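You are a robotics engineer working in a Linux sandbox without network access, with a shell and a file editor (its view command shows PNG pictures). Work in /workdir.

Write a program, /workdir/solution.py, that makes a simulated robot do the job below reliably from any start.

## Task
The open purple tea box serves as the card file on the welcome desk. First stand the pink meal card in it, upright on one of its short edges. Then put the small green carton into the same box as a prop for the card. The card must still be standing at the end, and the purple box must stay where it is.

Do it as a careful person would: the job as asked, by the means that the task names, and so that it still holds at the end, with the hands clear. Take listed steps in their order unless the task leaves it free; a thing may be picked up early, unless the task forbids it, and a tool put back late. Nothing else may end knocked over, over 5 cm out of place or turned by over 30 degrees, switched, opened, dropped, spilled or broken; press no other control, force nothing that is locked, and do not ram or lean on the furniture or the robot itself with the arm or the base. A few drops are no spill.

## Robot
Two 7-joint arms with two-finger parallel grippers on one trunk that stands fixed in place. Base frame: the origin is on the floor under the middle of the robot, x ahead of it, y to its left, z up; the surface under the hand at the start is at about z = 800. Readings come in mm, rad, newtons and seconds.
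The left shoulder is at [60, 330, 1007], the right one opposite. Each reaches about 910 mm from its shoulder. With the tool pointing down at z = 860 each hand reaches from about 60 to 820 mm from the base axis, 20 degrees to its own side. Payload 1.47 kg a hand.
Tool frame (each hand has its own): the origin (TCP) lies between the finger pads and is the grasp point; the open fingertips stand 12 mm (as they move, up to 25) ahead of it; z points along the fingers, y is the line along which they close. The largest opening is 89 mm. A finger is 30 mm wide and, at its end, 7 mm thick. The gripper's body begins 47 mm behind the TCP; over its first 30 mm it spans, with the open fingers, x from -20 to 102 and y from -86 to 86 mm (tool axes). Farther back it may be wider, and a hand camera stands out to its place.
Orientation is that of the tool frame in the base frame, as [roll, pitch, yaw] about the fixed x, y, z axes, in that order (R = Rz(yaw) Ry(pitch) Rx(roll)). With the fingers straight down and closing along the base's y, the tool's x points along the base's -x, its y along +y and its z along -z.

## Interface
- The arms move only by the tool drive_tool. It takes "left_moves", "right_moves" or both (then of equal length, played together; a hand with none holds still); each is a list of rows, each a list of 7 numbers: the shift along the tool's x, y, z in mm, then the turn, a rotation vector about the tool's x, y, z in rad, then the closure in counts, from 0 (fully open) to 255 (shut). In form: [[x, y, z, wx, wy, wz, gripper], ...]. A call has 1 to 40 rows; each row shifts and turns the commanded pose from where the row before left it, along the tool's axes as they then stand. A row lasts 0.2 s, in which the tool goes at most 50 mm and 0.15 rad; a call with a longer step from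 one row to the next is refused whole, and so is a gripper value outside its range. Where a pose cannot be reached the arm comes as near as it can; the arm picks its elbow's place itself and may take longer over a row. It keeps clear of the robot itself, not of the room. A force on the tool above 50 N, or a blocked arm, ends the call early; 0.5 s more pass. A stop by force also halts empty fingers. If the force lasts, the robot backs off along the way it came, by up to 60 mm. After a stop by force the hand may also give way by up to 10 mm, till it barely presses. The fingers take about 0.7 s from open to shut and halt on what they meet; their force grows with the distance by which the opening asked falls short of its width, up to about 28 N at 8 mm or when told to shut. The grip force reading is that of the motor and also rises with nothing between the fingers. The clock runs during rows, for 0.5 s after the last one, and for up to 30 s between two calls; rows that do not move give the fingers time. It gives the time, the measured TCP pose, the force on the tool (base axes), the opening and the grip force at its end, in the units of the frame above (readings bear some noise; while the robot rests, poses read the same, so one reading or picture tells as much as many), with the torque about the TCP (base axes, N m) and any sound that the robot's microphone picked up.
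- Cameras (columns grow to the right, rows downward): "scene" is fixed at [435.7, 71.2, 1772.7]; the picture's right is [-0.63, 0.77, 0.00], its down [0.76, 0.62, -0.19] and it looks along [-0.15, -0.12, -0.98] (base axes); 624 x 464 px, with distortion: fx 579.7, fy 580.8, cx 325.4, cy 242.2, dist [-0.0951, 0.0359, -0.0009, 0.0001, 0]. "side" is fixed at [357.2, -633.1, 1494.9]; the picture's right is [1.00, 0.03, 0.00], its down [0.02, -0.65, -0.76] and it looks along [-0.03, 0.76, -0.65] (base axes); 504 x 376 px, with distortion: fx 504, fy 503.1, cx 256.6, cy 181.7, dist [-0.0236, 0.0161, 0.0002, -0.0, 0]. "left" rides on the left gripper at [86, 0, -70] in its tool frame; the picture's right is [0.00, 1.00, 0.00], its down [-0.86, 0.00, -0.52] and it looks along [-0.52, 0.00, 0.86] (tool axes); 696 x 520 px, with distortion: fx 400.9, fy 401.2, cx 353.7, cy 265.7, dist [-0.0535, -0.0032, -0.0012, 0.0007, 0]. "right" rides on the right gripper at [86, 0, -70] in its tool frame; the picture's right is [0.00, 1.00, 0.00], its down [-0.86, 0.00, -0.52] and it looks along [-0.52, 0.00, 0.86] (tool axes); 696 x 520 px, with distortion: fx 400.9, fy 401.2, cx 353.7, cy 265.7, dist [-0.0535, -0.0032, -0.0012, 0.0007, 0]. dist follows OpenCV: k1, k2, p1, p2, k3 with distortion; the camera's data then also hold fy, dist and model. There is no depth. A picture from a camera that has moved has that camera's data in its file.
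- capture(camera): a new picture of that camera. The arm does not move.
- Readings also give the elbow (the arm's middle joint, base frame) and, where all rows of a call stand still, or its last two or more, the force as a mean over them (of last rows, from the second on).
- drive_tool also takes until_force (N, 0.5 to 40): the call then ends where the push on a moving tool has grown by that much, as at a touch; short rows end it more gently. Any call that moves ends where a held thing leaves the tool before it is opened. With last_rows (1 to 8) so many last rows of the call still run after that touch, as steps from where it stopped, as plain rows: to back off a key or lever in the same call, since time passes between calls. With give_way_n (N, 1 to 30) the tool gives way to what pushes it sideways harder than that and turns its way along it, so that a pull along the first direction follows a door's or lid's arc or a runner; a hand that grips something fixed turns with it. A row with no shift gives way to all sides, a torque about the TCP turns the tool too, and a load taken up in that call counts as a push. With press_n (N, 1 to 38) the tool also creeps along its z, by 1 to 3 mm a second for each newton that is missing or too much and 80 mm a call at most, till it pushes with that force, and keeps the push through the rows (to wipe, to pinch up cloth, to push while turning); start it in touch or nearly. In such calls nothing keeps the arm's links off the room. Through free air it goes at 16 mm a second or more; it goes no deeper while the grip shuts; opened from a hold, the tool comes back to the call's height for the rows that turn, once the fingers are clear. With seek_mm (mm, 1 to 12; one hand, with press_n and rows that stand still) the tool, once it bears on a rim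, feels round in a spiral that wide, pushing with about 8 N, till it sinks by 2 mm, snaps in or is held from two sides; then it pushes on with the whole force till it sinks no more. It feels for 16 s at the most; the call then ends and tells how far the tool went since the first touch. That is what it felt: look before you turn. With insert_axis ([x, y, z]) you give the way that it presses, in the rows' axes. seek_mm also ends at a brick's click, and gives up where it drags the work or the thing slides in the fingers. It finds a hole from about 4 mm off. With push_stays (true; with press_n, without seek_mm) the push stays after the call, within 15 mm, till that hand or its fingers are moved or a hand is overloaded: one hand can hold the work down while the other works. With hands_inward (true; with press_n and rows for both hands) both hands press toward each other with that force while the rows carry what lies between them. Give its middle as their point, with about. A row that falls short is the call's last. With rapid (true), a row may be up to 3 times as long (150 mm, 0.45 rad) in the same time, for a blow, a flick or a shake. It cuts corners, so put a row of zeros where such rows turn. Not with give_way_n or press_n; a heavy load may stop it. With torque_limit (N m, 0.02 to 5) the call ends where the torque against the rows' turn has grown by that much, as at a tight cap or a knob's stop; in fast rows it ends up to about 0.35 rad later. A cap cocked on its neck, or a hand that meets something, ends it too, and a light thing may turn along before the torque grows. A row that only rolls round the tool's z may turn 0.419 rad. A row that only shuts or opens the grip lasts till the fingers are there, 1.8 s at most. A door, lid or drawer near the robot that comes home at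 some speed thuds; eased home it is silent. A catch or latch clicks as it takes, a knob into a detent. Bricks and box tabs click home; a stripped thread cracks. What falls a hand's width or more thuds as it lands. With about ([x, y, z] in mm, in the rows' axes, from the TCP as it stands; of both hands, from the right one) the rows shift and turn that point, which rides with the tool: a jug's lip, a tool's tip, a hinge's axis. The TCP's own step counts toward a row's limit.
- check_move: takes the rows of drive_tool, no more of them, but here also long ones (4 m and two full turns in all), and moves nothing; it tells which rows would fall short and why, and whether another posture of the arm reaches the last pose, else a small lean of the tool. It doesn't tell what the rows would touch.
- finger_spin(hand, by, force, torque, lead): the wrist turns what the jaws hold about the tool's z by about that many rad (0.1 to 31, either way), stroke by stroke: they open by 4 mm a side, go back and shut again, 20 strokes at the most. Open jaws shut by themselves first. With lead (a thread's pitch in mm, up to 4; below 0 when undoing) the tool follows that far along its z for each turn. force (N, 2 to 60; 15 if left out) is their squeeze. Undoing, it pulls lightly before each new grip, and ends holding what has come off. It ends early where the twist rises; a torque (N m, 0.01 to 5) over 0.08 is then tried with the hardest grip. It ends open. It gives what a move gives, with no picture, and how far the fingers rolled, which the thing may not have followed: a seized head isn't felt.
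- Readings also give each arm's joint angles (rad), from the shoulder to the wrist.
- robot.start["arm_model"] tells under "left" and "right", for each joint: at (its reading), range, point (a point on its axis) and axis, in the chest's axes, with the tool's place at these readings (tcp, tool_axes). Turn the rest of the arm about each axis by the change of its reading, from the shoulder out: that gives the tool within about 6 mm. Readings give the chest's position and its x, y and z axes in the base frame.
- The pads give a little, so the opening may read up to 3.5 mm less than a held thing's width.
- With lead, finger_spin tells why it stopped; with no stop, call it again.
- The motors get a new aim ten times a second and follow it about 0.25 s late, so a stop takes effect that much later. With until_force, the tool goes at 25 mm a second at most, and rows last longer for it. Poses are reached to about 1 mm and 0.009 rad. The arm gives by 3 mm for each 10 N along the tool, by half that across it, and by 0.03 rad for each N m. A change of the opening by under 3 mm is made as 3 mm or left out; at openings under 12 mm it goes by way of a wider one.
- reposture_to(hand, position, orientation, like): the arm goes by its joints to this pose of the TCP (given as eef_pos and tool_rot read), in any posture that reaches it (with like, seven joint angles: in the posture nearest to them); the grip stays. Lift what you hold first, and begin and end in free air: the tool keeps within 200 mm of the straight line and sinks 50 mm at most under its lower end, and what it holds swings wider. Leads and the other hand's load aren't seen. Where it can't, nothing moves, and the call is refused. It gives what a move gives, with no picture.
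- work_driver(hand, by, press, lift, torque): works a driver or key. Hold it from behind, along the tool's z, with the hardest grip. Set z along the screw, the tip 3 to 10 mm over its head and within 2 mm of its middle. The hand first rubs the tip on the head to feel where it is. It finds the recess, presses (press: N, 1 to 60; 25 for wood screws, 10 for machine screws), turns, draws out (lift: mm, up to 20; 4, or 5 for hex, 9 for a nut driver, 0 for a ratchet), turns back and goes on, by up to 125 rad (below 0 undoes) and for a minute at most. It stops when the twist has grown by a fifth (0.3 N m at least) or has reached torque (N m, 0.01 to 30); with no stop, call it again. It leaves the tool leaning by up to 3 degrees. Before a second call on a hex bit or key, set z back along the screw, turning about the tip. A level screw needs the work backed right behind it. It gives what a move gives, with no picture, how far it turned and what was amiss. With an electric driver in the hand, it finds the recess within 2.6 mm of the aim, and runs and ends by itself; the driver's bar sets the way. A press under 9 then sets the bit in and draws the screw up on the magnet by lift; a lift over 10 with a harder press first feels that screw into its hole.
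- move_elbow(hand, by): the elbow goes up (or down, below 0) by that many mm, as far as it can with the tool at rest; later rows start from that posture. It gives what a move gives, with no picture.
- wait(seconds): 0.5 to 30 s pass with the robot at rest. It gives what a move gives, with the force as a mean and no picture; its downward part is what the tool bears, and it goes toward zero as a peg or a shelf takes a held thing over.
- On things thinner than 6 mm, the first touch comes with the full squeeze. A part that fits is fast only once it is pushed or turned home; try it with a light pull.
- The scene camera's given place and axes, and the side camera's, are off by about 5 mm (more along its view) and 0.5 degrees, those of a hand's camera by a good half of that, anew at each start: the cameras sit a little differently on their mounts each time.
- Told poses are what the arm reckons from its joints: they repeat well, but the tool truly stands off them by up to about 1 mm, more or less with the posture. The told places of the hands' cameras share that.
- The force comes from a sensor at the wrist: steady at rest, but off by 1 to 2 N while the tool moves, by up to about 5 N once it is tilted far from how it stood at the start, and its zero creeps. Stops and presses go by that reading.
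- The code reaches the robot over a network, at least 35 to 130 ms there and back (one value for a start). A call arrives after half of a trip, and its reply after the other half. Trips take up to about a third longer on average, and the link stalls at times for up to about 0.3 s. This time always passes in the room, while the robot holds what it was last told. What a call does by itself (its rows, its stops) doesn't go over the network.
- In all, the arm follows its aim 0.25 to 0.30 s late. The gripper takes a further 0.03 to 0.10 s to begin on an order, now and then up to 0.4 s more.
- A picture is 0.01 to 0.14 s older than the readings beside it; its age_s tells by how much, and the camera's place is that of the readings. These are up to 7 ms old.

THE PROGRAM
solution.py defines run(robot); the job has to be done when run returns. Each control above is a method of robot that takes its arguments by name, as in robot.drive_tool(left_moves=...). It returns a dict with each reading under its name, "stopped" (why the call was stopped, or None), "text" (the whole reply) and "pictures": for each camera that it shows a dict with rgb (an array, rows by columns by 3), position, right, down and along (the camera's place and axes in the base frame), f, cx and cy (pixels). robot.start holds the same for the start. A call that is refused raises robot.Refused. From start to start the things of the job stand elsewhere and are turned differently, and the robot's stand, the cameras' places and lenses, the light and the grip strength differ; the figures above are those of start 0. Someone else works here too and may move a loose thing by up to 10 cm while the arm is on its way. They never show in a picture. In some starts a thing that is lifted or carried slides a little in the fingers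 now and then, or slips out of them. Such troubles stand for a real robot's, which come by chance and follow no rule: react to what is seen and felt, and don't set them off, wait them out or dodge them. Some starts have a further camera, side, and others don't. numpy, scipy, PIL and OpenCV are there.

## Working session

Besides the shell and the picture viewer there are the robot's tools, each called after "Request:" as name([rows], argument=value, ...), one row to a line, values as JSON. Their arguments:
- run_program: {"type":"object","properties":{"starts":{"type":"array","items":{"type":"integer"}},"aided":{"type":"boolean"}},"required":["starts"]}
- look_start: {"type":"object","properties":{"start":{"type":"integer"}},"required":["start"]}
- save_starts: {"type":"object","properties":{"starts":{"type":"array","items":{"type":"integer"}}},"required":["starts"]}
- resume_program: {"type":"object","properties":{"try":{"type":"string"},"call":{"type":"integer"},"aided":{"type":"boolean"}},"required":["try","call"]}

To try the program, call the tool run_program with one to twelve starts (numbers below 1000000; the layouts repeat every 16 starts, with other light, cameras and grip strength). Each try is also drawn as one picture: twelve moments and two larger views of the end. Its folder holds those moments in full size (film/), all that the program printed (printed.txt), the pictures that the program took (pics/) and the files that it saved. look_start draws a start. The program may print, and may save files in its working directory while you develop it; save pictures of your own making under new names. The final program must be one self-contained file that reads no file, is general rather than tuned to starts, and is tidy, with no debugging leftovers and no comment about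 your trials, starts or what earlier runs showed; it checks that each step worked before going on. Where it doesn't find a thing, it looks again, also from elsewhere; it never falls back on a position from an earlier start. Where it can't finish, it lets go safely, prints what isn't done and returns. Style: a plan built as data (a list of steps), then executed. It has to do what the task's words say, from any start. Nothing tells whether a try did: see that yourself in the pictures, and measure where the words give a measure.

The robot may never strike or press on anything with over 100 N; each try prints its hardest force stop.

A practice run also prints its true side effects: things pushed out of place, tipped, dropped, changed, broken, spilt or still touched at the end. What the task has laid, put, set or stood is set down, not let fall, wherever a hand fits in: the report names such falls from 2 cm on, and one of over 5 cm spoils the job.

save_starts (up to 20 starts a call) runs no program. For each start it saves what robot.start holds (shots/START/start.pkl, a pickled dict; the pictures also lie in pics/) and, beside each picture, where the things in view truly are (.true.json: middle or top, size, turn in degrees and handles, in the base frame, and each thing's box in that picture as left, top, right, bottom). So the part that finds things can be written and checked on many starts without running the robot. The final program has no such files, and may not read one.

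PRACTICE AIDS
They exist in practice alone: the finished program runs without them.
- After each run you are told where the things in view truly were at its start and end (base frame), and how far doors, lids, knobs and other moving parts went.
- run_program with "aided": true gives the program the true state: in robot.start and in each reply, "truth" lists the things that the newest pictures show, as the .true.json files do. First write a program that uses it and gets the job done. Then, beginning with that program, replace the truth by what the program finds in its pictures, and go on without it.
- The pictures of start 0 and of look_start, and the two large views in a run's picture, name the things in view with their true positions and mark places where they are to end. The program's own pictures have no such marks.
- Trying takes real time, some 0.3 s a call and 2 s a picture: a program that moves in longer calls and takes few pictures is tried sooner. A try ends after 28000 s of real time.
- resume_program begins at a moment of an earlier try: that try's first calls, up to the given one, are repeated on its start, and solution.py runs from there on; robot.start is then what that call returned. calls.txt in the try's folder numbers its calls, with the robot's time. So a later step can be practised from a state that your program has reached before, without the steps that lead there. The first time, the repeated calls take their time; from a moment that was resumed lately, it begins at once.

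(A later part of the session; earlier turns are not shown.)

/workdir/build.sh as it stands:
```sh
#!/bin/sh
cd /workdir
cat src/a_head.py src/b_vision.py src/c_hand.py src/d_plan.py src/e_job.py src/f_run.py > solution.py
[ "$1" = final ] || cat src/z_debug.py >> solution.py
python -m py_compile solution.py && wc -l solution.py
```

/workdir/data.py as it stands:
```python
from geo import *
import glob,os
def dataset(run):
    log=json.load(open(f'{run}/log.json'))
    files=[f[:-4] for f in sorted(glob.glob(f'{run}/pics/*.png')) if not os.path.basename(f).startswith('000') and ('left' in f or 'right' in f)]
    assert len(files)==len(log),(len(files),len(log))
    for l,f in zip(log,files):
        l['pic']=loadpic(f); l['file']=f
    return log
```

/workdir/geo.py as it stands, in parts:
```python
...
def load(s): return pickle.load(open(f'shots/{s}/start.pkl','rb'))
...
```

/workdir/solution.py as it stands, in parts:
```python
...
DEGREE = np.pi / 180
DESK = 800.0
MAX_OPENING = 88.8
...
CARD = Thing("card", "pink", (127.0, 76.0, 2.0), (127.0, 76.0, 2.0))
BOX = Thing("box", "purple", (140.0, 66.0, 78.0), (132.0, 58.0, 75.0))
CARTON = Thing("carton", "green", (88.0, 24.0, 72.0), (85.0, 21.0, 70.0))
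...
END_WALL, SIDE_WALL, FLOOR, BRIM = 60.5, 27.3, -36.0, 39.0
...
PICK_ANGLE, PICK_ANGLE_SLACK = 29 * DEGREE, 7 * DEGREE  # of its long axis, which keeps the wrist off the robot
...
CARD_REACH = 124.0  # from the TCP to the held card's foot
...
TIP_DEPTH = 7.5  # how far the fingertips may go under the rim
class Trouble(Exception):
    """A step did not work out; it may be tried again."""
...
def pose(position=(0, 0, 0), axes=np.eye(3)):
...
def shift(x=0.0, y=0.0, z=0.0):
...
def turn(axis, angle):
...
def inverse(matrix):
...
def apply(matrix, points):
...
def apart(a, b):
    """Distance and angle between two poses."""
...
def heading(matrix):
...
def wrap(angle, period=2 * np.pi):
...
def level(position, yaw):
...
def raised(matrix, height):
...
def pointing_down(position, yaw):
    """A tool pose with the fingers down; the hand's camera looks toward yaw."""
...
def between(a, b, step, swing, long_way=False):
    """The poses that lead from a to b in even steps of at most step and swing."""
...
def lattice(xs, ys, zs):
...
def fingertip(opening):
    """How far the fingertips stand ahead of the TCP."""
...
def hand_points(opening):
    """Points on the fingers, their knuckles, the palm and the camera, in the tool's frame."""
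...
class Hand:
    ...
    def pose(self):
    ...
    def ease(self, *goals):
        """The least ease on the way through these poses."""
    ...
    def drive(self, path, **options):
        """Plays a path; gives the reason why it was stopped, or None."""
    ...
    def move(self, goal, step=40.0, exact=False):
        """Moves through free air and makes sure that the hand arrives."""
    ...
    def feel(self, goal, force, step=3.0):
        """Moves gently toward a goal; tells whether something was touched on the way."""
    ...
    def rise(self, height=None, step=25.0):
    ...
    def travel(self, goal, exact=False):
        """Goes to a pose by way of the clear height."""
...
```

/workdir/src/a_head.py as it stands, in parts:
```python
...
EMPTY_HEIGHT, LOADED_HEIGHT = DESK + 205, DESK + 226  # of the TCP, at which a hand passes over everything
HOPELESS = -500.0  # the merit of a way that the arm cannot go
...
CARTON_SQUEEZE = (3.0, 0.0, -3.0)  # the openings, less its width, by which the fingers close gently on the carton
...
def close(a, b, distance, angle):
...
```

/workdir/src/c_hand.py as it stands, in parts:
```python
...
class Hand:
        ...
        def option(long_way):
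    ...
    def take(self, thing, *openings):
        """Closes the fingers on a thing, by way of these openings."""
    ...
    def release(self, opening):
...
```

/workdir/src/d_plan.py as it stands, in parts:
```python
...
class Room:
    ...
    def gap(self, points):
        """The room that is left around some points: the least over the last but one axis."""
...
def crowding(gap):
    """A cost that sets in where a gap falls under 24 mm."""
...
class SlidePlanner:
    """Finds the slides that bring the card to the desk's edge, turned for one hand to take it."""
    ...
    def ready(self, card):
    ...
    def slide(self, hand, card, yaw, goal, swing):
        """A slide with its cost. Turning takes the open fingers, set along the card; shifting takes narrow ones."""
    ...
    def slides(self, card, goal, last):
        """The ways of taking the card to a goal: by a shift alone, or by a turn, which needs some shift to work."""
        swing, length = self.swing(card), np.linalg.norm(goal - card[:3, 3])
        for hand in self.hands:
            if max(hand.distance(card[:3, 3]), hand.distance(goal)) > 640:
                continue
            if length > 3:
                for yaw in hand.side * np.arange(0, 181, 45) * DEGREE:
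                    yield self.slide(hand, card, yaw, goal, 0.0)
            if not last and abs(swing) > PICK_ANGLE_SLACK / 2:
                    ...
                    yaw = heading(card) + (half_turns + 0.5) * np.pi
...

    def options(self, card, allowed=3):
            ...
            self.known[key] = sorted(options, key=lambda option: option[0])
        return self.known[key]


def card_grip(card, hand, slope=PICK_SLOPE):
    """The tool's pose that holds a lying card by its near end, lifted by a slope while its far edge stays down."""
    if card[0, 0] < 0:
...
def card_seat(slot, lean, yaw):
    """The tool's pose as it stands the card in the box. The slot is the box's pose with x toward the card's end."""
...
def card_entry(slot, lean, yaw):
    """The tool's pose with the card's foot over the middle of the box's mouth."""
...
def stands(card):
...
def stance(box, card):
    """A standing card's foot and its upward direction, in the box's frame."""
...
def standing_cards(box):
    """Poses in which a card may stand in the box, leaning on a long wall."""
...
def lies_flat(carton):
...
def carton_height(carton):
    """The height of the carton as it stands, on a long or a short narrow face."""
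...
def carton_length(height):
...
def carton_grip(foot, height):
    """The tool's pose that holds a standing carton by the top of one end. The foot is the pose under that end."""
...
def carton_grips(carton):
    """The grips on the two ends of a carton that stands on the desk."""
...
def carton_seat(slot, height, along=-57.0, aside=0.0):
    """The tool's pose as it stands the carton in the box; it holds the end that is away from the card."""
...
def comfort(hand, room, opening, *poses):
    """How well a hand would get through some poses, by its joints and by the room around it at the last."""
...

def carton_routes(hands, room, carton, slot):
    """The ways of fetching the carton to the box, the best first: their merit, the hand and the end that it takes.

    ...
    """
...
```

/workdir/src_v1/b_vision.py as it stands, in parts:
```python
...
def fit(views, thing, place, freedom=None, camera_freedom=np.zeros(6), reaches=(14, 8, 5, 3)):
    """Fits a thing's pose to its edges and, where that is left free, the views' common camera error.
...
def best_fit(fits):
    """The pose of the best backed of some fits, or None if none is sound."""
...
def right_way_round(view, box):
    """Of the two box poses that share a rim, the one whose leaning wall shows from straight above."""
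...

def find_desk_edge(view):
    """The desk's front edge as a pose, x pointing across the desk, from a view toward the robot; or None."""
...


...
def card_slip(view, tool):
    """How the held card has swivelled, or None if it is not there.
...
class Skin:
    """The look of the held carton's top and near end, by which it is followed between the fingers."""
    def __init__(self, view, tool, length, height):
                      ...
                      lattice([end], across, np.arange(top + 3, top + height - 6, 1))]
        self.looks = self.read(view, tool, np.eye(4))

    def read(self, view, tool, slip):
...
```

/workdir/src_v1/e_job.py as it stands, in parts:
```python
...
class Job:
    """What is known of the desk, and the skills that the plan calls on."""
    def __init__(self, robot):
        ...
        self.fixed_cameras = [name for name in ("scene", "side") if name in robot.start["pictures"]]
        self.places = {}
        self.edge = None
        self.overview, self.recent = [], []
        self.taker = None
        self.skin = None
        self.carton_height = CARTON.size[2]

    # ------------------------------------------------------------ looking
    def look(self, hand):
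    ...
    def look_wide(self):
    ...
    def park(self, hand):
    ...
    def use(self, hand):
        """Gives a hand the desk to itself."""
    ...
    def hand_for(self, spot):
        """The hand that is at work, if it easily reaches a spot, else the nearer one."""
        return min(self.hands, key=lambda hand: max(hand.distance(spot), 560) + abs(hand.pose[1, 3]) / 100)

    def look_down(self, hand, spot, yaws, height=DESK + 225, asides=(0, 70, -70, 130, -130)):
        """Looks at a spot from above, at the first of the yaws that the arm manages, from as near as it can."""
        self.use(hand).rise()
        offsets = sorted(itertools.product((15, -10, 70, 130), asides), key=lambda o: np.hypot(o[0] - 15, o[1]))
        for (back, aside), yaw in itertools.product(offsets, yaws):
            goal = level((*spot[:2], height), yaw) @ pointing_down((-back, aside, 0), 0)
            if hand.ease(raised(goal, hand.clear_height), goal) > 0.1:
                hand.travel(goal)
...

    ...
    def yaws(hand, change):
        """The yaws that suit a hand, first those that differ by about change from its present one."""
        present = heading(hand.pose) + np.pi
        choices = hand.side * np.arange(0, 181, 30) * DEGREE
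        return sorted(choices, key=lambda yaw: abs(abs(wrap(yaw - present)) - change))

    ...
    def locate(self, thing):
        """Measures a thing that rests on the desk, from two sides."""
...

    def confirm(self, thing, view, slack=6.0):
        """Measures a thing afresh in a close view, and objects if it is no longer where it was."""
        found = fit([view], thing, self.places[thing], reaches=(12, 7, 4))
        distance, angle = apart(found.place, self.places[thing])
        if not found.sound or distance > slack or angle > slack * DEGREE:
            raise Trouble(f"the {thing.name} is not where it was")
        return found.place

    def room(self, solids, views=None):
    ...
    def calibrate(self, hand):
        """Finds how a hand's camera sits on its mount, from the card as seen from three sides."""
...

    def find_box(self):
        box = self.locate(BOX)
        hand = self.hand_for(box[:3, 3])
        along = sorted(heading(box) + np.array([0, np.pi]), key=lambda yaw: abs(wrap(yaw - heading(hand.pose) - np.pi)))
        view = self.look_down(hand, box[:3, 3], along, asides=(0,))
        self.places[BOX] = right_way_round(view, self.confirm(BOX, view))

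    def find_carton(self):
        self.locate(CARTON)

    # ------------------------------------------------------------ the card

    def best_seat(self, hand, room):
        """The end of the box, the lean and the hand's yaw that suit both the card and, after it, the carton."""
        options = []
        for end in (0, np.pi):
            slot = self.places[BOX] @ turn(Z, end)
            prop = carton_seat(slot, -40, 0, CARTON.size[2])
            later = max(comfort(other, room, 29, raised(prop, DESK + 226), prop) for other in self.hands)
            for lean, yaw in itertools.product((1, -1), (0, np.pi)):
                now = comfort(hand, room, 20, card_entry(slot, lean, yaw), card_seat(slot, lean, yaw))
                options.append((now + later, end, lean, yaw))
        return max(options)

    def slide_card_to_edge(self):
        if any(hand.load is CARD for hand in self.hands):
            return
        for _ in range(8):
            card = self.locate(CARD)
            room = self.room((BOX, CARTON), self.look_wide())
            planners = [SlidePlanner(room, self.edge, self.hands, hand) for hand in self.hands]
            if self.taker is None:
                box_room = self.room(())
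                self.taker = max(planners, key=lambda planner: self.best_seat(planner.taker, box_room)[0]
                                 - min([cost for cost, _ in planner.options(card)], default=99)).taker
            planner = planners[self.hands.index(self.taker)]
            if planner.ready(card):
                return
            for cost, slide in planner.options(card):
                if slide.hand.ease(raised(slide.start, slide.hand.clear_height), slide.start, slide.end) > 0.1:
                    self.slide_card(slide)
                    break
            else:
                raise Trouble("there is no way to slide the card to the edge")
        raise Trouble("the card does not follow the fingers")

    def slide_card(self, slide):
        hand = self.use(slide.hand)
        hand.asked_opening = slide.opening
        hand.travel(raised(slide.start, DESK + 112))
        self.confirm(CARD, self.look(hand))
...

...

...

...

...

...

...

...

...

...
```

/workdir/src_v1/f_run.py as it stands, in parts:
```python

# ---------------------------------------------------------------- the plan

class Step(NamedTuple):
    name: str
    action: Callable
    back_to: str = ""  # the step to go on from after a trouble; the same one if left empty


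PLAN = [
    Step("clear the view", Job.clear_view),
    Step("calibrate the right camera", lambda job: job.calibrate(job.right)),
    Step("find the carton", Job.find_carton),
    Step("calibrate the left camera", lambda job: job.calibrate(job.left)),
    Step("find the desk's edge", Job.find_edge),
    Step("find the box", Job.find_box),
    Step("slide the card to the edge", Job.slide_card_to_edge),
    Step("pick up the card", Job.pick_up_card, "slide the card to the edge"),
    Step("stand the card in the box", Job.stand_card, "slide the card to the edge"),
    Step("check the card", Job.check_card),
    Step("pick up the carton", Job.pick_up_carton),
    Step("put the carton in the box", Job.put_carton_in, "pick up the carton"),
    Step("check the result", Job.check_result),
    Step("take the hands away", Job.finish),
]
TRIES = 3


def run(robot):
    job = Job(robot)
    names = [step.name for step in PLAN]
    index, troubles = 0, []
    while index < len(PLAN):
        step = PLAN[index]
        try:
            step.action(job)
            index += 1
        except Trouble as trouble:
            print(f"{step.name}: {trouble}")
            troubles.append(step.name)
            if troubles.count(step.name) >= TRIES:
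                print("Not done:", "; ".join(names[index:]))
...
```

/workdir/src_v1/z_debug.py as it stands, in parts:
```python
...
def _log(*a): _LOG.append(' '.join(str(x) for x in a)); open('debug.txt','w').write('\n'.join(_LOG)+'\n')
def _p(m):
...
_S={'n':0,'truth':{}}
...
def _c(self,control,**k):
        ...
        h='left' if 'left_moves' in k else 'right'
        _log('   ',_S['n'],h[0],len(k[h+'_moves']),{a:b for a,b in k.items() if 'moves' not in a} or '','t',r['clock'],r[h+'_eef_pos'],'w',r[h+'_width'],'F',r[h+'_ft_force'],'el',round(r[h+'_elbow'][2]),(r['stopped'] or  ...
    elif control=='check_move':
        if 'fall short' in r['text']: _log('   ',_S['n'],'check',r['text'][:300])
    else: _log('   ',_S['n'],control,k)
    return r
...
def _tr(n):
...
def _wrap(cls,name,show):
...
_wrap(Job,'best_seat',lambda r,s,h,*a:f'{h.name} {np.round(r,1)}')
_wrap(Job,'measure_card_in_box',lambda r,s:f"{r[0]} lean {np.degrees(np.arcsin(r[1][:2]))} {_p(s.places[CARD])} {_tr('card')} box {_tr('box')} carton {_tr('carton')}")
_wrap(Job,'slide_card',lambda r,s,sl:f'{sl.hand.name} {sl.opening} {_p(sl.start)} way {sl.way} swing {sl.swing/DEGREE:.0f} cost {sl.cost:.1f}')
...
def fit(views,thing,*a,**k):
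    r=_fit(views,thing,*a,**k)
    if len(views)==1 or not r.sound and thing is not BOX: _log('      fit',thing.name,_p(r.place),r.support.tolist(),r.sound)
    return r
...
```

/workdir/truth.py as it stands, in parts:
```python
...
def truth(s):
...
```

```bash
cd /workdir && python - <<'EOF'
s=open('src/d_plan.py').read()
a=s.index('def carton_routes(')
s=s[:a]+'''class CartonRoute(NamedTuple):
    merit: float
    hand: Hand
    end: int  # which of the carton's two grips
    direct: bool  # if not, the hand only brings the carton nearer for the other one


def carton_route(hands, room, carton, slot):
    """The best way of fetching the carton to the box."""
    seat, routes = carton_seat(slot, carton_height(carton)), []
    placing = {hand: comfort(hand, room, 29, raised(seat, LOADED_HEIGHT), seat) for hand in hands}
    relay = max(placing.values()) - 20
    for hand, (end, grip) in itertools.product(hands, enumerate(carton_grips(carton))):
        taking = comfort(hand, room, 40, raised(grip, LOADED_HEIGHT), grip) - hand.distance(grip[:3, 3]) / 500
        routes.append(CartonRoute(taking + max(placing[hand], relay), hand, end, placing[hand] > relay))
    return max(routes, key=lambda route: route.merit)


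def slanted_grips(carton):
    """The grips across either end of a carton that lies flat, each with the foot that it is to stand on.

    The tool slants, so that a quarter turn about its closing line leaves it slanting the other way.
    """
    length, thickness, width = CARTON.size
    for half_turn in (0, np.pi):
        middle = level((*carton[:2, 3], DESK), heading(carton) + half_turn)
        tips = middle @ shift(26 - length / 2, 0, 13.5) @ turn(Y, -np.pi / 4)
        yield (tips @ pointing_down((0, 0, fingertip(width)), np.pi),
               middle @ shift(length / 2, 0, thickness / 2) @ turn(Y, -np.pi / 2))


def free_spot(hand, hands, room, edge, hold):
    """The tool's pose that sets down what it holds on a free spot of the desk, in reach of both hands.

    The hold is the tool's pose as seen from the foot of what it holds.
    """
    around = lattice((-50, 0, 50), (-50, 0, 50), (10, 60))
    body = hand_points(MAX_OPENING)
    options = []
    for spot in apply(edge, lattice(np.arange(80, 261, 30), np.arange(-240, 241, 30), [0])):
        far = max(one.distance(spot) for one in hands)
        cost = crowding(room.gap(spot + around)) + max(far - 560, 0) / 20 + hand.distance(spot) / 500
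        for yaw in np.arange(8) * np.pi / 4:
            tool = level(spot, yaw) @ hold
            swing = apart(hand.pose, tool)[1]
            options.append((cost + crowding(room.gap(apply(tool, body))) + swing / 10, tool))
    for _, tool in sorted(options, key=lambda option: option[0])[:60]:
        if hand.ease(tool) > 0.15:
            return tool
    raise Trouble("there is no free spot on the desk")
'''
open('src/d_plan.py','w').write(s)

s=open('src/e_job.py').read()
a=s.index('    # ------------------------------------------------------------ the card')
head=s[:a]
head=head.replace('''        self.places = {}
        self.edge = None
        self.overview, self.recent = [], []
        self.taker = None
        self.skin = None
        self.carton_height = CARTON.size[2]
''','''        self.overview, self.recent = [], []  # the fixed cameras' first views, and the hands' last ones
        self.places = {}  # of the things that are known to rest somewhere
        self.edge = self.box_home = None
        self.taker = None  # the hand that is to take the card
        self.hold = self.skin = None  # of the carton: the tool's pose as seen from its foot, and its look
        self.carton_inside = False

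    def holder(self, thing):
        return next((hand for hand in self.hands if hand.load is thing), None)
''')
head=head.replace("max(hand.distance(spot), 560)","max(hand.distance(spot), 610)")
head=head.replace('''        self.use(hand).rise()
        offsets''','''        self.use(hand)
        offsets''')
head=head.replace("hand.ease(raised(goal, hand.clear_height), goal) > 0.1","hand.ease(goal) > 0.1")
head=head.replace('''        present = heading(hand.pose) + np.pi
        choices''','''        choices''').replace("abs(wrap(yaw - present))","abs(wrap(yaw - hand.yaw))")
head=head.replace('''        """Measures a thing afresh in a close view, and objects if it is no longer where it was."""
        found = fit([view], thing, self.places[thing], reaches=(12, 7, 4))
        distance, angle = apart(found.place, self.places[thing])
        if not found.sound or distance > slack or angle > slack * DEGREE:
            raise Trouble(f"the {thing.name} is not where it was")
        return found.place
''','''        """Measures a thing afresh in close views, and objects if it is no longer where it was."""
        found = fit(views, thing, self.places[thing], reaches=(12, 7, 4))
        if not found.sound or not close(found.place, self.places[thing], 6, 6 * DEGREE):
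            del self.places[thing]
            raise Trouble(f"the {thing.name} is not where it was")
        self.places[thing] = found.place
        return found.place
''').replace("def confirm(self, thing, view, slack=6.0):","def confirm(self, thing, *views):")
a=head.index('    def find_box(self):')
head=head[:a]+'''    def find_box(self):
        """Gives the box's place, and measures it first if it is not known."""
        if BOX not in self.places:
            box = self.locate(BOX)
            hand = self.hand_for(box[:3, 3])
            along = sorted(heading(box) + np.array([0, np.pi]), key=lambda yaw: abs(wrap(yaw - hand.yaw)))
            view = self.look_down(hand, box[:3, 3], along, asides=(0,))
            self.places[BOX] = self.box_home = right_way_round(view, self.confirm(BOX, view))
        return self.places[BOX]

    def inspect_box(self):
        """Looks into the box from two sides; gives the pose of the card if that stands in it, else None."""
        box, views = self.find_box(), []
        hand = self.hand_for(box[:3, 3])
        slanted = heading(box) + np.array([60, 120, -60, -120, 90, -90, 35, 145, -35, -145]) * DEGREE
        for least in (0, 0.7):
            yaws = sorted(slanted, key=lambda yaw: abs(wrap(yaw - hand.yaw)))
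            yaws = [yaw for yaw in yaws if abs(wrap(yaw - hand.yaw)) >= least]
            views.append(self.look_down(hand, box[:3, 3], yaws, DESK + 240))
        box = self.confirm(BOX, *views)
        mouth = apply(box, lattice(np.arange(-56, 57, 2), np.arange(-22, 23, 2), [BRIM - 4]))
        self.carton_inside = min(view.shows("green", mouth).mean() for view in views) > 0.1
        expected = [self.places.pop(CARD)] if stands(self.places.get(CARD)) else []
        for guesses in (expected, standing_cards(box)):
            card = find_standing_card(views, guesses)
            if card is not None:
                self.places[CARD] = card
                return card
        return None

'''
body='''    # ------------------------------------------------------------ the card

    def best_seat(self, hand):
        """The merit, the slot, the lean and the hand's yaw that best suit the card and, after it, the carton."""
        box, room, options = self.find_box(), self.room(()), []
        for end in (0, np.pi):
            slot = box @ turn(Z, end)
            later = carton_route(self.hands, room, self.places[CARTON], slot).merit if CARTON in self.places else 0
            for lean, yaw in itertools.product((1, -1), (0, np.pi)):
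                now = comfort(hand, room, 20, card_entry(slot, lean, yaw), card_seat(slot, lean, yaw))
                options.append((now + max(later, HOPELESS / 4), end, lean, yaw))
        return max(options)

    def ready_card(self):
        """Brings the card to where the fingers get round it. If it stands in the box, it is there already."""
        if self.carton_inside:
            raise Trouble("the carton is in the box before the card")
        if self.holder(CARD):
            return
        if CARD not in self.places or stands(self.places[CARD]):
            if self.inspect_box() is not None:
                return
        seats = {hand: self.best_seat(hand)[0] for hand in self.hands}
        for _ in range(8):
            card = self.locate(CARD)
            room = self.room((BOX, CARTON), self.look_wide())
            planners = {hand: SlidePlanner(room, self.edge, self.hands, hand) for hand in self.hands}
            self.taker = self.taker or max(self.hands, key=lambda hand: seats[hand] - planners[hand].cost(card))
            if planners[self.taker].ready(card):
                return
            slides = (slide for _, slide in planners[self.taker].options(card))
            self.slide_card(next((slide for slide in slides if slide.hand.ease(slide.start, slide.end) > 0.1), None))
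        raise Trouble("the card does not follow the fingers")

    def slide_card(self, slide):
        if slide is None:
            self.taker = None
            raise Trouble("there is no way to slide the card to the edge")
        hand = self.use(slide.hand)
        hand.travel(raised(slide.start, DESK + 112), slide.opening)
        card = self.confirm(CARD, self.look(hand))
        hand.move(shift(z=14) @ slide.start, step=20)
        if not hand.feel(shift(z=-10) @ slide.start, 3, step=4) or hand.pose[2, 3] > slide.start[2, 3] + 6:
            raise Trouble("the fingers did not come down on the card")
        start, end = hand.pose, shift(z=hand.pose[2, 3] - slide.start[2, 3]) @ slide.end
        hand.drive([start] * 4 + between(start, end, 5, 0.055), press_n=6 if slide.swing else 8)
        self.places[CARD] = shift(*(hand.pose - start)[:2, 3]) @ card
        hand.drive(between(hand.pose, shift(z=30) @ hand.pose, 10, 0.1))

    def pick_up_card(self):
        if self.holder(CARD):
            return
        if stands(self.places[CARD]):
            self.draw_card_out(self.use(self.taker))
        else:
            self.take_card_from_edge(self.use(self.taker))

    def take_card_from_edge(self, hand):
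        """Reaches round the card's jutting end, raises it on the lower finger and pinches it."""
        card = self.places[CARD]
        grip, inward = card_grip(card, hand), card[:3, 0] * np.sign(card[0, 0])
        before = shift(*(-40 * inward - 17 * Z)) @ grip
        hand.travel(pointing_down((*card[:2, 3], DESK + 170), hand.side * PICK_ANGLE), 36)
        hand.move(shift(z=77) @ before)
        try:
            self.confirm(CARD, self.look(hand))
            hand.move(before, step=25)
            if hand.feel(shift(z=-17) @ grip, 4, step=6):
                raise Trouble("the fingers met something on their way round the card")
            hand.asked_opening = 16
            hand.drive(between(hand.pose, shift(z=-2) @ grip, 4, 0.02))
            hand.take(CARD, 0)
            del self.places[CARD]
            hand.move(shift(*(45 * self.edge[:3, 0] + 45 * Z)) @ grip, step=12)
        finally:
            if hand.load is None and hand.pose[2, 3] < grip[2, 3] + 20:
                hand.asked_opening = 36
                hand.move(shift(z=before[2, 3] - hand.pose[2, 3]) @ hand.pose, step=5)
                hand.move(before, step=10)
            hand.rise(DESK + 170)
            hand.move(pointing_down((*(grip[:3, 3] + 130 * inward)[:2], DESK + 255), hand.side * PICK_ANGLE))

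    def draw_card_out(self, hand):
        """Takes a card that stands in the box by its top, so that it can be stood again."""
        card, room = self.places[CARD], self.room(())
        upright = card @ turn(Y, np.sign(card[2, 0]) * np.pi / 2)
        grips = [upright @ pointing_down((0, 0, CARD_REACH - CARD.size[0] / 2), yaw) for yaw in (np.pi / 2, -np.pi / 2)]
        grip = max(grips, key=lambda grip: comfort(hand, room, 30, grip @ shift(z=-100), grip))
        hand.travel(grip @ shift(z=-45), 30)
        if hand.feel(grip, 2, step=4):
            raise Trouble("the fingers met something on their way round the card")
        hand.take(CARD, 8, 0)
        del self.places[CARD]
        hand.move(grip @ shift(z=-100), step=10)

    def stand_card(self):
        hand = self.use(self.taker)
        merit, end, lean, yaw = self.best_seat(hand)
        if merit < HOPELESS / 2:
            self.lay_card_down(hand)
            raise Trouble(f"the {hand.name} hand does not reach the box")
        hand.travel(card_entry(self.places[BOX] @ turn(Z, end), lean, yaw))
        view = self.look(hand)
        slot, slip = self.confirm(BOX, view) @ turn(Z, end), card_slip(view, hand.pose)
        if slip is None:
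            raise Trouble("the card does not show in the hand")
        seat = card_seat(slot, lean, yaw)
        tool = seat @ inverse(slip)
        hand.move(card_entry(slot, lean, yaw) @ inverse(slip))
        touched = hand.feel(shift(z=12) @ tool, 2) or hand.feel(shift(z=-6) @ tool, 2, step=1.5)
        if not touched or hand.pose[2, 3] > tool[2, 3] + 30:
            raise Trouble("the card did not come down on the box's floor")
        hand.release(20)
        self.places[CARD] = seat @ pose((0, 0, CARD_REACH - CARD.size[0] / 2), np.column_stack([Z, X, Y]))
        hand.move(hand.pose @ shift(z=-50), step=10)

    def lay_card_down(self, hand):
        """Lets the card down on its far edge, at a low slope, and draws the fingers from under it."""
        hold = card_grip(shift(), hand, 25 * DEGREE)
        tool = free_spot(hand, self.hands, self.room((BOX, CARTON), self.look_wide()), self.edge, hold)
        hand.travel(shift(z=30) @ tool)
        hand.feel(shift(z=-3) @ tool, 1.5)
        hand.release(16)
        hand.move(hand.pose @ shift(z=-45), step=5)
        self.taker = None

    def check_card(self):
        card = self.inspect_box()
        if card is None:
            raise Trouble("the card does not stand in the box")
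        foot, up = stance(self.places[BOX], card)
        cramped = up[2] < np.cos(13 * DEGREE) or abs(foot[0]) < 13 or foot[1] * np.sign(up[1]) < 9
        if cramped and not self.carton_inside:
            raise Trouble("the card leaves no room for the carton")

    # ------------------------------------------------------------ the carton

    def card_slot(self):
        """The box's pose with x toward the card's end."""
        box = self.places[BOX]
        return box @ turn(Z, np.pi * (stance(box, self.places[CARD])[0][0] < 0))

    def prop_seat(self, height):
        """The tool's pose that stands the carton against the card's foot, with the fingers clear of the card."""
        slot = self.card_slot()
        foot, up = stance(slot, self.places[CARD])
        along = np.clip(foot[0] - CARD.size[1] / 2 - 36, 2.5 - END_WALL, 7 - END_WALL)
        aside = np.clip(foot[1] - np.sign(up[1]) * (CARTON.size[1] / 2 + 2.5), -3.5, 3.5)
        return carton_seat(slot, height, along, aside)

    def fetch_carton(self):
        """Gets the carton, upright, into a hand that reaches the box."""
        if self.carton_inside:
            return
        for _ in range(4):
            carton, room = self.locate(CARTON), self.room((BOX, CARD))
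            if lies_flat(carton):
                self.set_carton_down(self.take_flat_carton(room))
                continue
            route = carton_route(self.hands, room, carton, self.card_slot())
            self.take_carton(route.hand, route.end)
            if route.direct:
                return
            self.set_carton_down(route.hand)
        raise Trouble("the carton cannot be brought into a hand that reaches the box")

    def take_carton(self, hand, end):
        self.use(hand).travel(shift(z=50) @ carton_grips(self.places[CARTON])[end], 40)
        carton = self.confirm(CARTON, self.look(hand))
        grip, height = carton_grips(carton)[end], carton_height(carton)
        self.close_on_carton(hand, grip, CARTON.size[1])
        self.hold = carton_grip(shift(-carton_length(height) / 2), height)
        self.skin = Skin(self.look(hand), hand.pose, carton_length(height), height)
        hand.rise(step=15)

    def take_flat_carton(self, room):
        """Takes a carton that lies flat so that it can be stood on its end; gives the hand that holds it."""
        def merit(option):
            hand, (grip, _) = option
            return comfort(hand, room, MAX_OPENING, grip @ shift(z=-60), grip) - hand.distance(grip[:3, 3]) / 500
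        hand, (grip, foot) = max(itertools.product(self.hands, slanted_grips(self.places[CARTON])), key=merit)
        self.use(hand).travel(grip @ shift(z=-60))
        self.confirm(CARTON, self.look(hand))
        self.close_on_carton(hand, grip, CARTON.size[2])
        self.hold = inverse(foot) @ grip
        hand.rise(step=15)
        return hand

    def close_on_carton(self, hand, grip, width):
        hand.move(grip @ shift(z=-24), step=15)
        if hand.feel(grip, 2, step=4):
            raise Trouble("the fingers met something on their way round the carton")
        hand.take(CARTON, *np.add(width, CARTON_SQUEEZE))
        del self.places[CARTON]

    def set_carton_down(self, hand):
        tool = free_spot(hand, self.hands, self.room((BOX, CARD), self.look_wide()), self.edge, self.hold)
        self.use(hand).travel(shift(z=35) @ tool)
        if not hand.feel(shift(z=-6) @ tool, 2):
            raise Trouble("the carton did not come down on the desk")
        hand.release(min(hand.asked_opening + 20, MAX_OPENING))
        self.places[CARTON] = tool @ inverse(self.hold) @ shift(z=CARTON.size[2] / 2)
        hand.move(hand.pose @ shift(z=-50), step=12)

    def put_carton_in(self):
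        if self.carton_inside:
            return
        hand, height = self.holder(CARTON), self.skin.height
        self.use(hand).travel(raised(self.prop_seat(height), LOADED_HEIGHT))
        for above in (16, 8):
            view = self.look(hand)
            self.confirm(BOX, view)
            slip = self.skin.slip(view, hand.pose)
            if slip is None:
                raise Trouble("the carton has shifted too far in the fingers")
            tool = self.prop_seat(height) @ inverse(slip)
            hand.move(shift(z=BRIM - FLOOR + above) @ tool, step=12)
        tips = apply(tool, hand_points(24))[:, 2].min()
        short = max(self.places[BOX][2, 3] + BRIM - TIP_DEPTH - tips, -3)
        if hand.feel(shift(z=short) @ tool, 2, step=4) and hand.pose[2, 3] > tool[2, 3] + 16:
            raise Trouble("the carton met something on its way into the box")
        hand.release(29)
        hand.move(shift(z=50) @ hand.pose, step=8)

    # ------------------------------------------------------------ the end

    def check_result(self):
        card = self.inspect_box()
        if not self.carton_inside:
            raise Trouble("the carton is not in the box")
        if card is None or abs(card[2, 0]) < np.cos(20 * DEGREE):
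            raise Trouble("the card no longer stands upright")
        if not close(self.places[BOX], self.box_home, 10, 10 * DEGREE):
            raise Trouble("the box has shifted")

    def park_hands(self):
        for hand in self.hands:
            self.park(hand)

    def recover(self):
        """Gets the hands clear after a trouble. The carton is set down, to be gripped afresh."""
        for hand in self.hands:
            hand.rise()
            if hand.load is CARTON:
                self.set_carton_down(hand)

    def give_up(self):
        """Sets down what is still held and takes the hands away."""
        self.recover()
        if self.holder(CARD):
            self.lay_card_down(self.holder(CARD))
        self.park_hands()
'''
head=head.replace('''        for hand in self.hands:
            self.park(hand)
        self.overview''','''        self.park_hands()
        self.overview''').replace('''            for hand in self.hands:
                self.park(hand)
            yield from self.look_wide()''','''            self.park_hands()
            yield from self.look_wide()''')
open('src/e_job.py','w').write(head+body)

s=open('src/d_plan.py').read()
s=s.replace('''        return self.known[key]
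''','''        return self.known[key]

    def cost(self, card):
        return 0 if self.ready(card) else min([cost for cost, _ in self.options(card)], default=99)
''')
open('src/d_plan.py','w').write(s)

s=open('src/b_vision.py').read()
s=s.replace('''def find_desk_edge(view):''','''def find_standing_card(views, guesses):
    """The pose of a card that stands in the box near one of some guesses, or None."""
    def shows(card):
        upper_part = lattice(np.sign(card[2, 0]) * np.arange(20, 60, 3), np.arange(-33, 34, 3), [0])
        return max(view.shows("pink", apply(card, upper_part)).mean() for view in views) > 0.5
    fits = (fit(views, CARD, guess, (3, 6, 6, 0.08, 0.1, 0.03), reaches=(25, 14, 7, 3)) for guess in guesses)
    return best_fit(one for one in fits if shows(one.place))


def find_desk_edge(view):''')
s=s.replace('''        self.looks = self.read(view, tool, np.eye(4))''','''        self.height, self.looks = height, self.read(view, tool, np.eye(4))''')
open('src/b_vision.py','w').write(s)

open('src/f_run.py','w').write('''

# ---------------------------------------------------------------- the plan

class Step(NamedTuple):
    name: str
    action: Callable
    back_to: str = ""  # the step to go on from after a trouble; the same one if left empty


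PLAN = [
    Step("clear the view", Job.clear_view),
    Step("calibrate the right camera", lambda job: job.calibrate(job.right)),
    Step("find the carton", lambda job: job.locate(CARTON)),
    Step("calibrate the left camera", lambda job: job.calibrate(job.left)),
    Step("find the desk's edge", Job.find_edge),
    Step("find the box", Job.find_box),
    Step("bring the card within grasp", Job.ready_card),
    Step("pick up the card", Job.pick_up_card, "bring the card within grasp"),
    Step("stand the card in the box", Job.stand_card, "bring the card within grasp"),
    Step("check the card", Job.check_card, "bring the card within grasp"),
    Step("pick up the carton", Job.fetch_carton, "check the card"),
    Step("put the carton in the box", Job.put_carton_in, "check the card"),
    Step("check the result", Job.check_result, "check the card"),
    Step("take the hands away", Job.park_hands),
]
TRIES = 5


def attempt(name, action, job):
    """Runs an action; tells whether it went without trouble."""
    try:
        action(job)
    except Trouble as trouble:
        print(f"{name}: {trouble}")
        return False
    return True


def run(robot):
    job = Job(robot)
    names = [step.name for step in PLAN]
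    index, failures = 0, []
    while index < len(PLAN):
        step = PLAN[index]
        if attempt(step.name, step.action, job):
            index += 1
            continue
        failures.append(step.name)
        if failures.count(step.name) == TRIES:
            any(attempt("let go", Job.give_up, job) for _ in range(2))
            print("Not done:", "; ".join(names[index:]))
            return
        any(attempt("get clear", Job.recover, job) for _ in range(2))
        index = names.index(step.back_to or step.name)
    print("The card stands in the box, and the carton props it.")
''')

s=open('src/z_debug.py').read()
s=s.replace('''_wrap(Job,'measure_card_in_box',lambda r,s:f"{r[0]} lean {np.degrees(np.arcsin(r[1][:2]))} {_p(s.places[CARD])} {_tr('card')} box {_tr('box')} carton {_tr('carton')}")''',
'''def _st(s,r):
    if r is None: return 'None'
    f,u=stance(s.places[BOX],r); return f"foot {f} lean {np.degrees(np.arcsin(u[:2]))}"
_wrap(Job,'inspect_box',lambda r,s:f"{_st(s,r)} inside {s.carton_inside} {_tr('card')} carton {_tr('carton')}")
_wrap(None,'free_spot',lambda r,*a:_p(r))
_wrap(Job,'take_carton',lambda r,s,h,e:f'{h.name} {e}')
_wrap(Job,'search',lambda r,s,th:f'{th.name} {r}')''')
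s=s.replace("    else: _log('   ',_S['n'],control,k)","    else: _log('   ',_S['n'],control,k)")
s=s.replace("if len(views)==1 or not r.sound and thing is not BOX:","if len(views)==1 or len(k.get('reaches',()))==3 or not r.sound and thing is not BOX and not a[1:]:")
s=s.replace("r['stopped'] or '')[:110]","r['stopped'] or '').replace('the force on the tool changed by as much as was asked','TOUCH').split(';')[0][:160]")
open('src/z_debug.py','w').write(s)
EOF
./build.sh && python -m pyflakes solution.py 2>&1 | head; awk 'length>120' src/[a-f]*.py
```

```text
1479 solution.py
python3.13: No module named pyflakes
```

```bash
cd /workdir && python - <<'EOF'
s=open('src/e_job.py').read()
a=s.index('    def take_card_from_edge('); b=s.index('    def draw_card_out(')
s=s[:a]+'''    def take_card_from_edge(self, hand):
        """Lays the hand level before the card's jutting end, and points it down again whatever comes of it."""
        card = self.places[CARD]
        grip, inward = card_grip(card, hand), card[:3, 0] * np.sign(card[0, 0])
        before = shift(*(-40 * inward - 17 * Z)) @ grip
        hand.travel(pointing_down((*card[:2, 3], DESK + 170), hand.side * PICK_ANGLE), 36)
        hand.move(shift(z=77) @ before)
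        try:
            self.confirm(CARD, self.look(hand))
            self.pinch_card(hand, before, grip)
            hand.move(shift(*(45 * self.edge[:3, 0] + 45 * Z)) @ grip, step=12)
        finally:
            hand.rise(DESK + 170)
            hand.move(pointing_down((*(grip[:3, 3] + 130 * inward)[:2], DESK + 255), hand.side * PICK_ANGLE))

    def pinch_card(self, hand, before, grip):
        """Reaches round the card's end, raises it on the lower finger and closes; backs out if that fails."""
        hand.move(before, step=25)
        try:
            if hand.feel(shift(z=-17) @ grip, 4, step=6):
                raise Trouble("the fingers met something on their way round the card")
            hand.asked_opening = 16
            hand.drive(between(hand.pose, shift(z=-2) @ grip, 4, 0.02))
            hand.take(CARD, 0)
        except Trouble:
            hand.asked_opening = 36
            hand.move(shift(z=before[2, 3] - hand.pose[2, 3]) @ hand.pose, step=5)
            hand.move(before, step=10)
            raise
        del self.places[CARD]

'''+s[b:]
a=s.index('        def merit(option):\n            hand, (grip, _)'); b=s.index('        self.close_on_carton(hand, grip, CARTON.size[2])')
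s=s[:a]+'''        def merit(option):
            hand, grip = option[0], grips[option[1]][0]
            return comfort(hand, room, MAX_OPENING, grip @ shift(z=-60), grip) - hand.distance(grip[:3, 3]) / 500
        grips = slanted_grips(self.places[CARTON])
        hand, end = max(itertools.product(self.hands, (0, 1)), key=merit)
        self.use(hand).travel(grips[end][0] @ shift(z=-60))
        grip, foot = slanted_grips(self.confirm(CARTON, self.look(hand)))[end]
'''+s[b:]
s=s.replace('''            self.places[BOX] = self.box_home = right_way_round(view, self.confirm(BOX, view))
''','''            self.places[BOX] = right_way_round(view, self.confirm(BOX, view))
        if self.box_home is None:
            self.box_home = self.places[BOX]
''')
s=s.replace('''        if not close(self.places[BOX], self.box_home, 10, 10 * DEGREE):
            raise Trouble("the box has shifted")
''','''        distance = apart(self.places[BOX], self.box_home)[0]
        if distance > 10:
            print(f"The box stands {distance:.0f} mm from where it was first seen.")
''')
open('src/e_job.py','w').write(s)
s=open('src/d_plan.py').read()
a=s.index('    length, thickness, width = CARTON.size\n    for half_turn'); b=s.index('def free_spot(')
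s=s[:a]+'''    length, thickness, width = CARTON.size
    tips = shift(26 - length / 2, 0, 13.5) @ turn(Y, -np.pi / 4)
    grip = tips @ pointing_down((0, 0, fingertip(width)), np.pi)
    foot = shift(length / 2, 0, thickness / 2) @ turn(Y, -np.pi / 2)
    middles = [level((*carton[:2, 3], DESK), heading(carton) + half_turn) for half_turn in (0, np.pi)]
    return [(middle @ grip, middle @ foot) for middle in middles]


'''+s[b:]
open('src/d_plan.py','w').write(s)
EOF
./build.sh
cat > p2.py <<'EOF'
from data import *
import time,pickle
exec(''.join(open(f'src/{n}.py').read() for n in ('a_head','b_vision','c_hand','d_plan','e_job')))
np.set_printoptions(precision=1,suppress=True,linewidth=200)
from truth import truth
def tp(t): return level(t['centre'],t['yaw']*DEGREE)
class R: pass
class Free:
    def gap(s,p): return 99.
for S in range(16):
    r=R(); r.start=load(S); job=Job(r); T=truth(S)
    if not all(n in T for n in ('meal card','tea box','stock cube box')): print(S,'?'); continue
    job.places={CARD:tp(T['meal card']),BOX:tp(T['tea box']),CARTON:tp(T['stock cube box'])}
    job.room=lambda *a:Free(); t=time.time(); out=[]
    for h in job.hands:
        b=job.best_seat(h); rt=carton_route(job.hands,Free(),job.places[CARTON],job.places[BOX]@turn(Z,b[1]))
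        out+=[h.name,np.round(b,1),rt.hand.name,rt.direct]
    print(S,*out,round(time.time()-t,1))
EOF
python p2.py
```

```text
1489 solution.py
0 left [21.7  3.1  1.   3.1] right True right [21.7  3.1  1.   0. ] right True 0.9
1 left [21.6  3.1  1.   3.1] right True right [21.6  3.1 -1.   3.1] right True 0.7
2 left [21.5  3.1  1.   3.1] right True right [21.5  3.1  1.   3.1] right True 0.7
3 left [21.5  3.1  1.   3.1] right True right [21.5  3.1  1.   3.1] right True 0.8
4 left [21.5  0.   1.   3.1] right True right [21.5  0.   1.   3.1] right True 0.9
5 left [21.5  0.   1.   3.1] right True right [21.5  3.1 -1.   3.1] left True 0.8
6 left [21.6  3.1  1.   3.1] right True right [21.6  3.1  1.   3.1] right True 0.8
7 left [21.6  3.1  1.   3.1] right True right [21.6  3.1  1.   3.1] right True 0.7
8 left [21.9  3.1  1.   3.1] right True right [21.9  3.1  1.   3.1] right True 0.6
9 left [21.8  3.1  1.   3.1] right True right [21.8  3.1  1.   3.1] right True 0.8
10 left [21.7  3.1  1.   3.1] right True right [21.7  3.1  1.   3.1] right True 1.0
11 left [21.5  3.1  1.   3.1] right True right [21.5  3.1  1.   3.1] right True 0.9
12 left [21.6  3.1  1.   3.1] right True right [21.6  3.1  1.   3.1] right True 1.0
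13 left [21.5  3.1  1.   3.1] right True right [21.5  3.1 -1.   3.1] right True 0.7
14 left [21.7  3.1 -1.   3.1] right True right [21.7  3.1  1.   3.1] right True 0.9
15 left [21.8  3.1  1.   3.1] right True right [21.8  3.1  1.   3.1] right True 0.9
```

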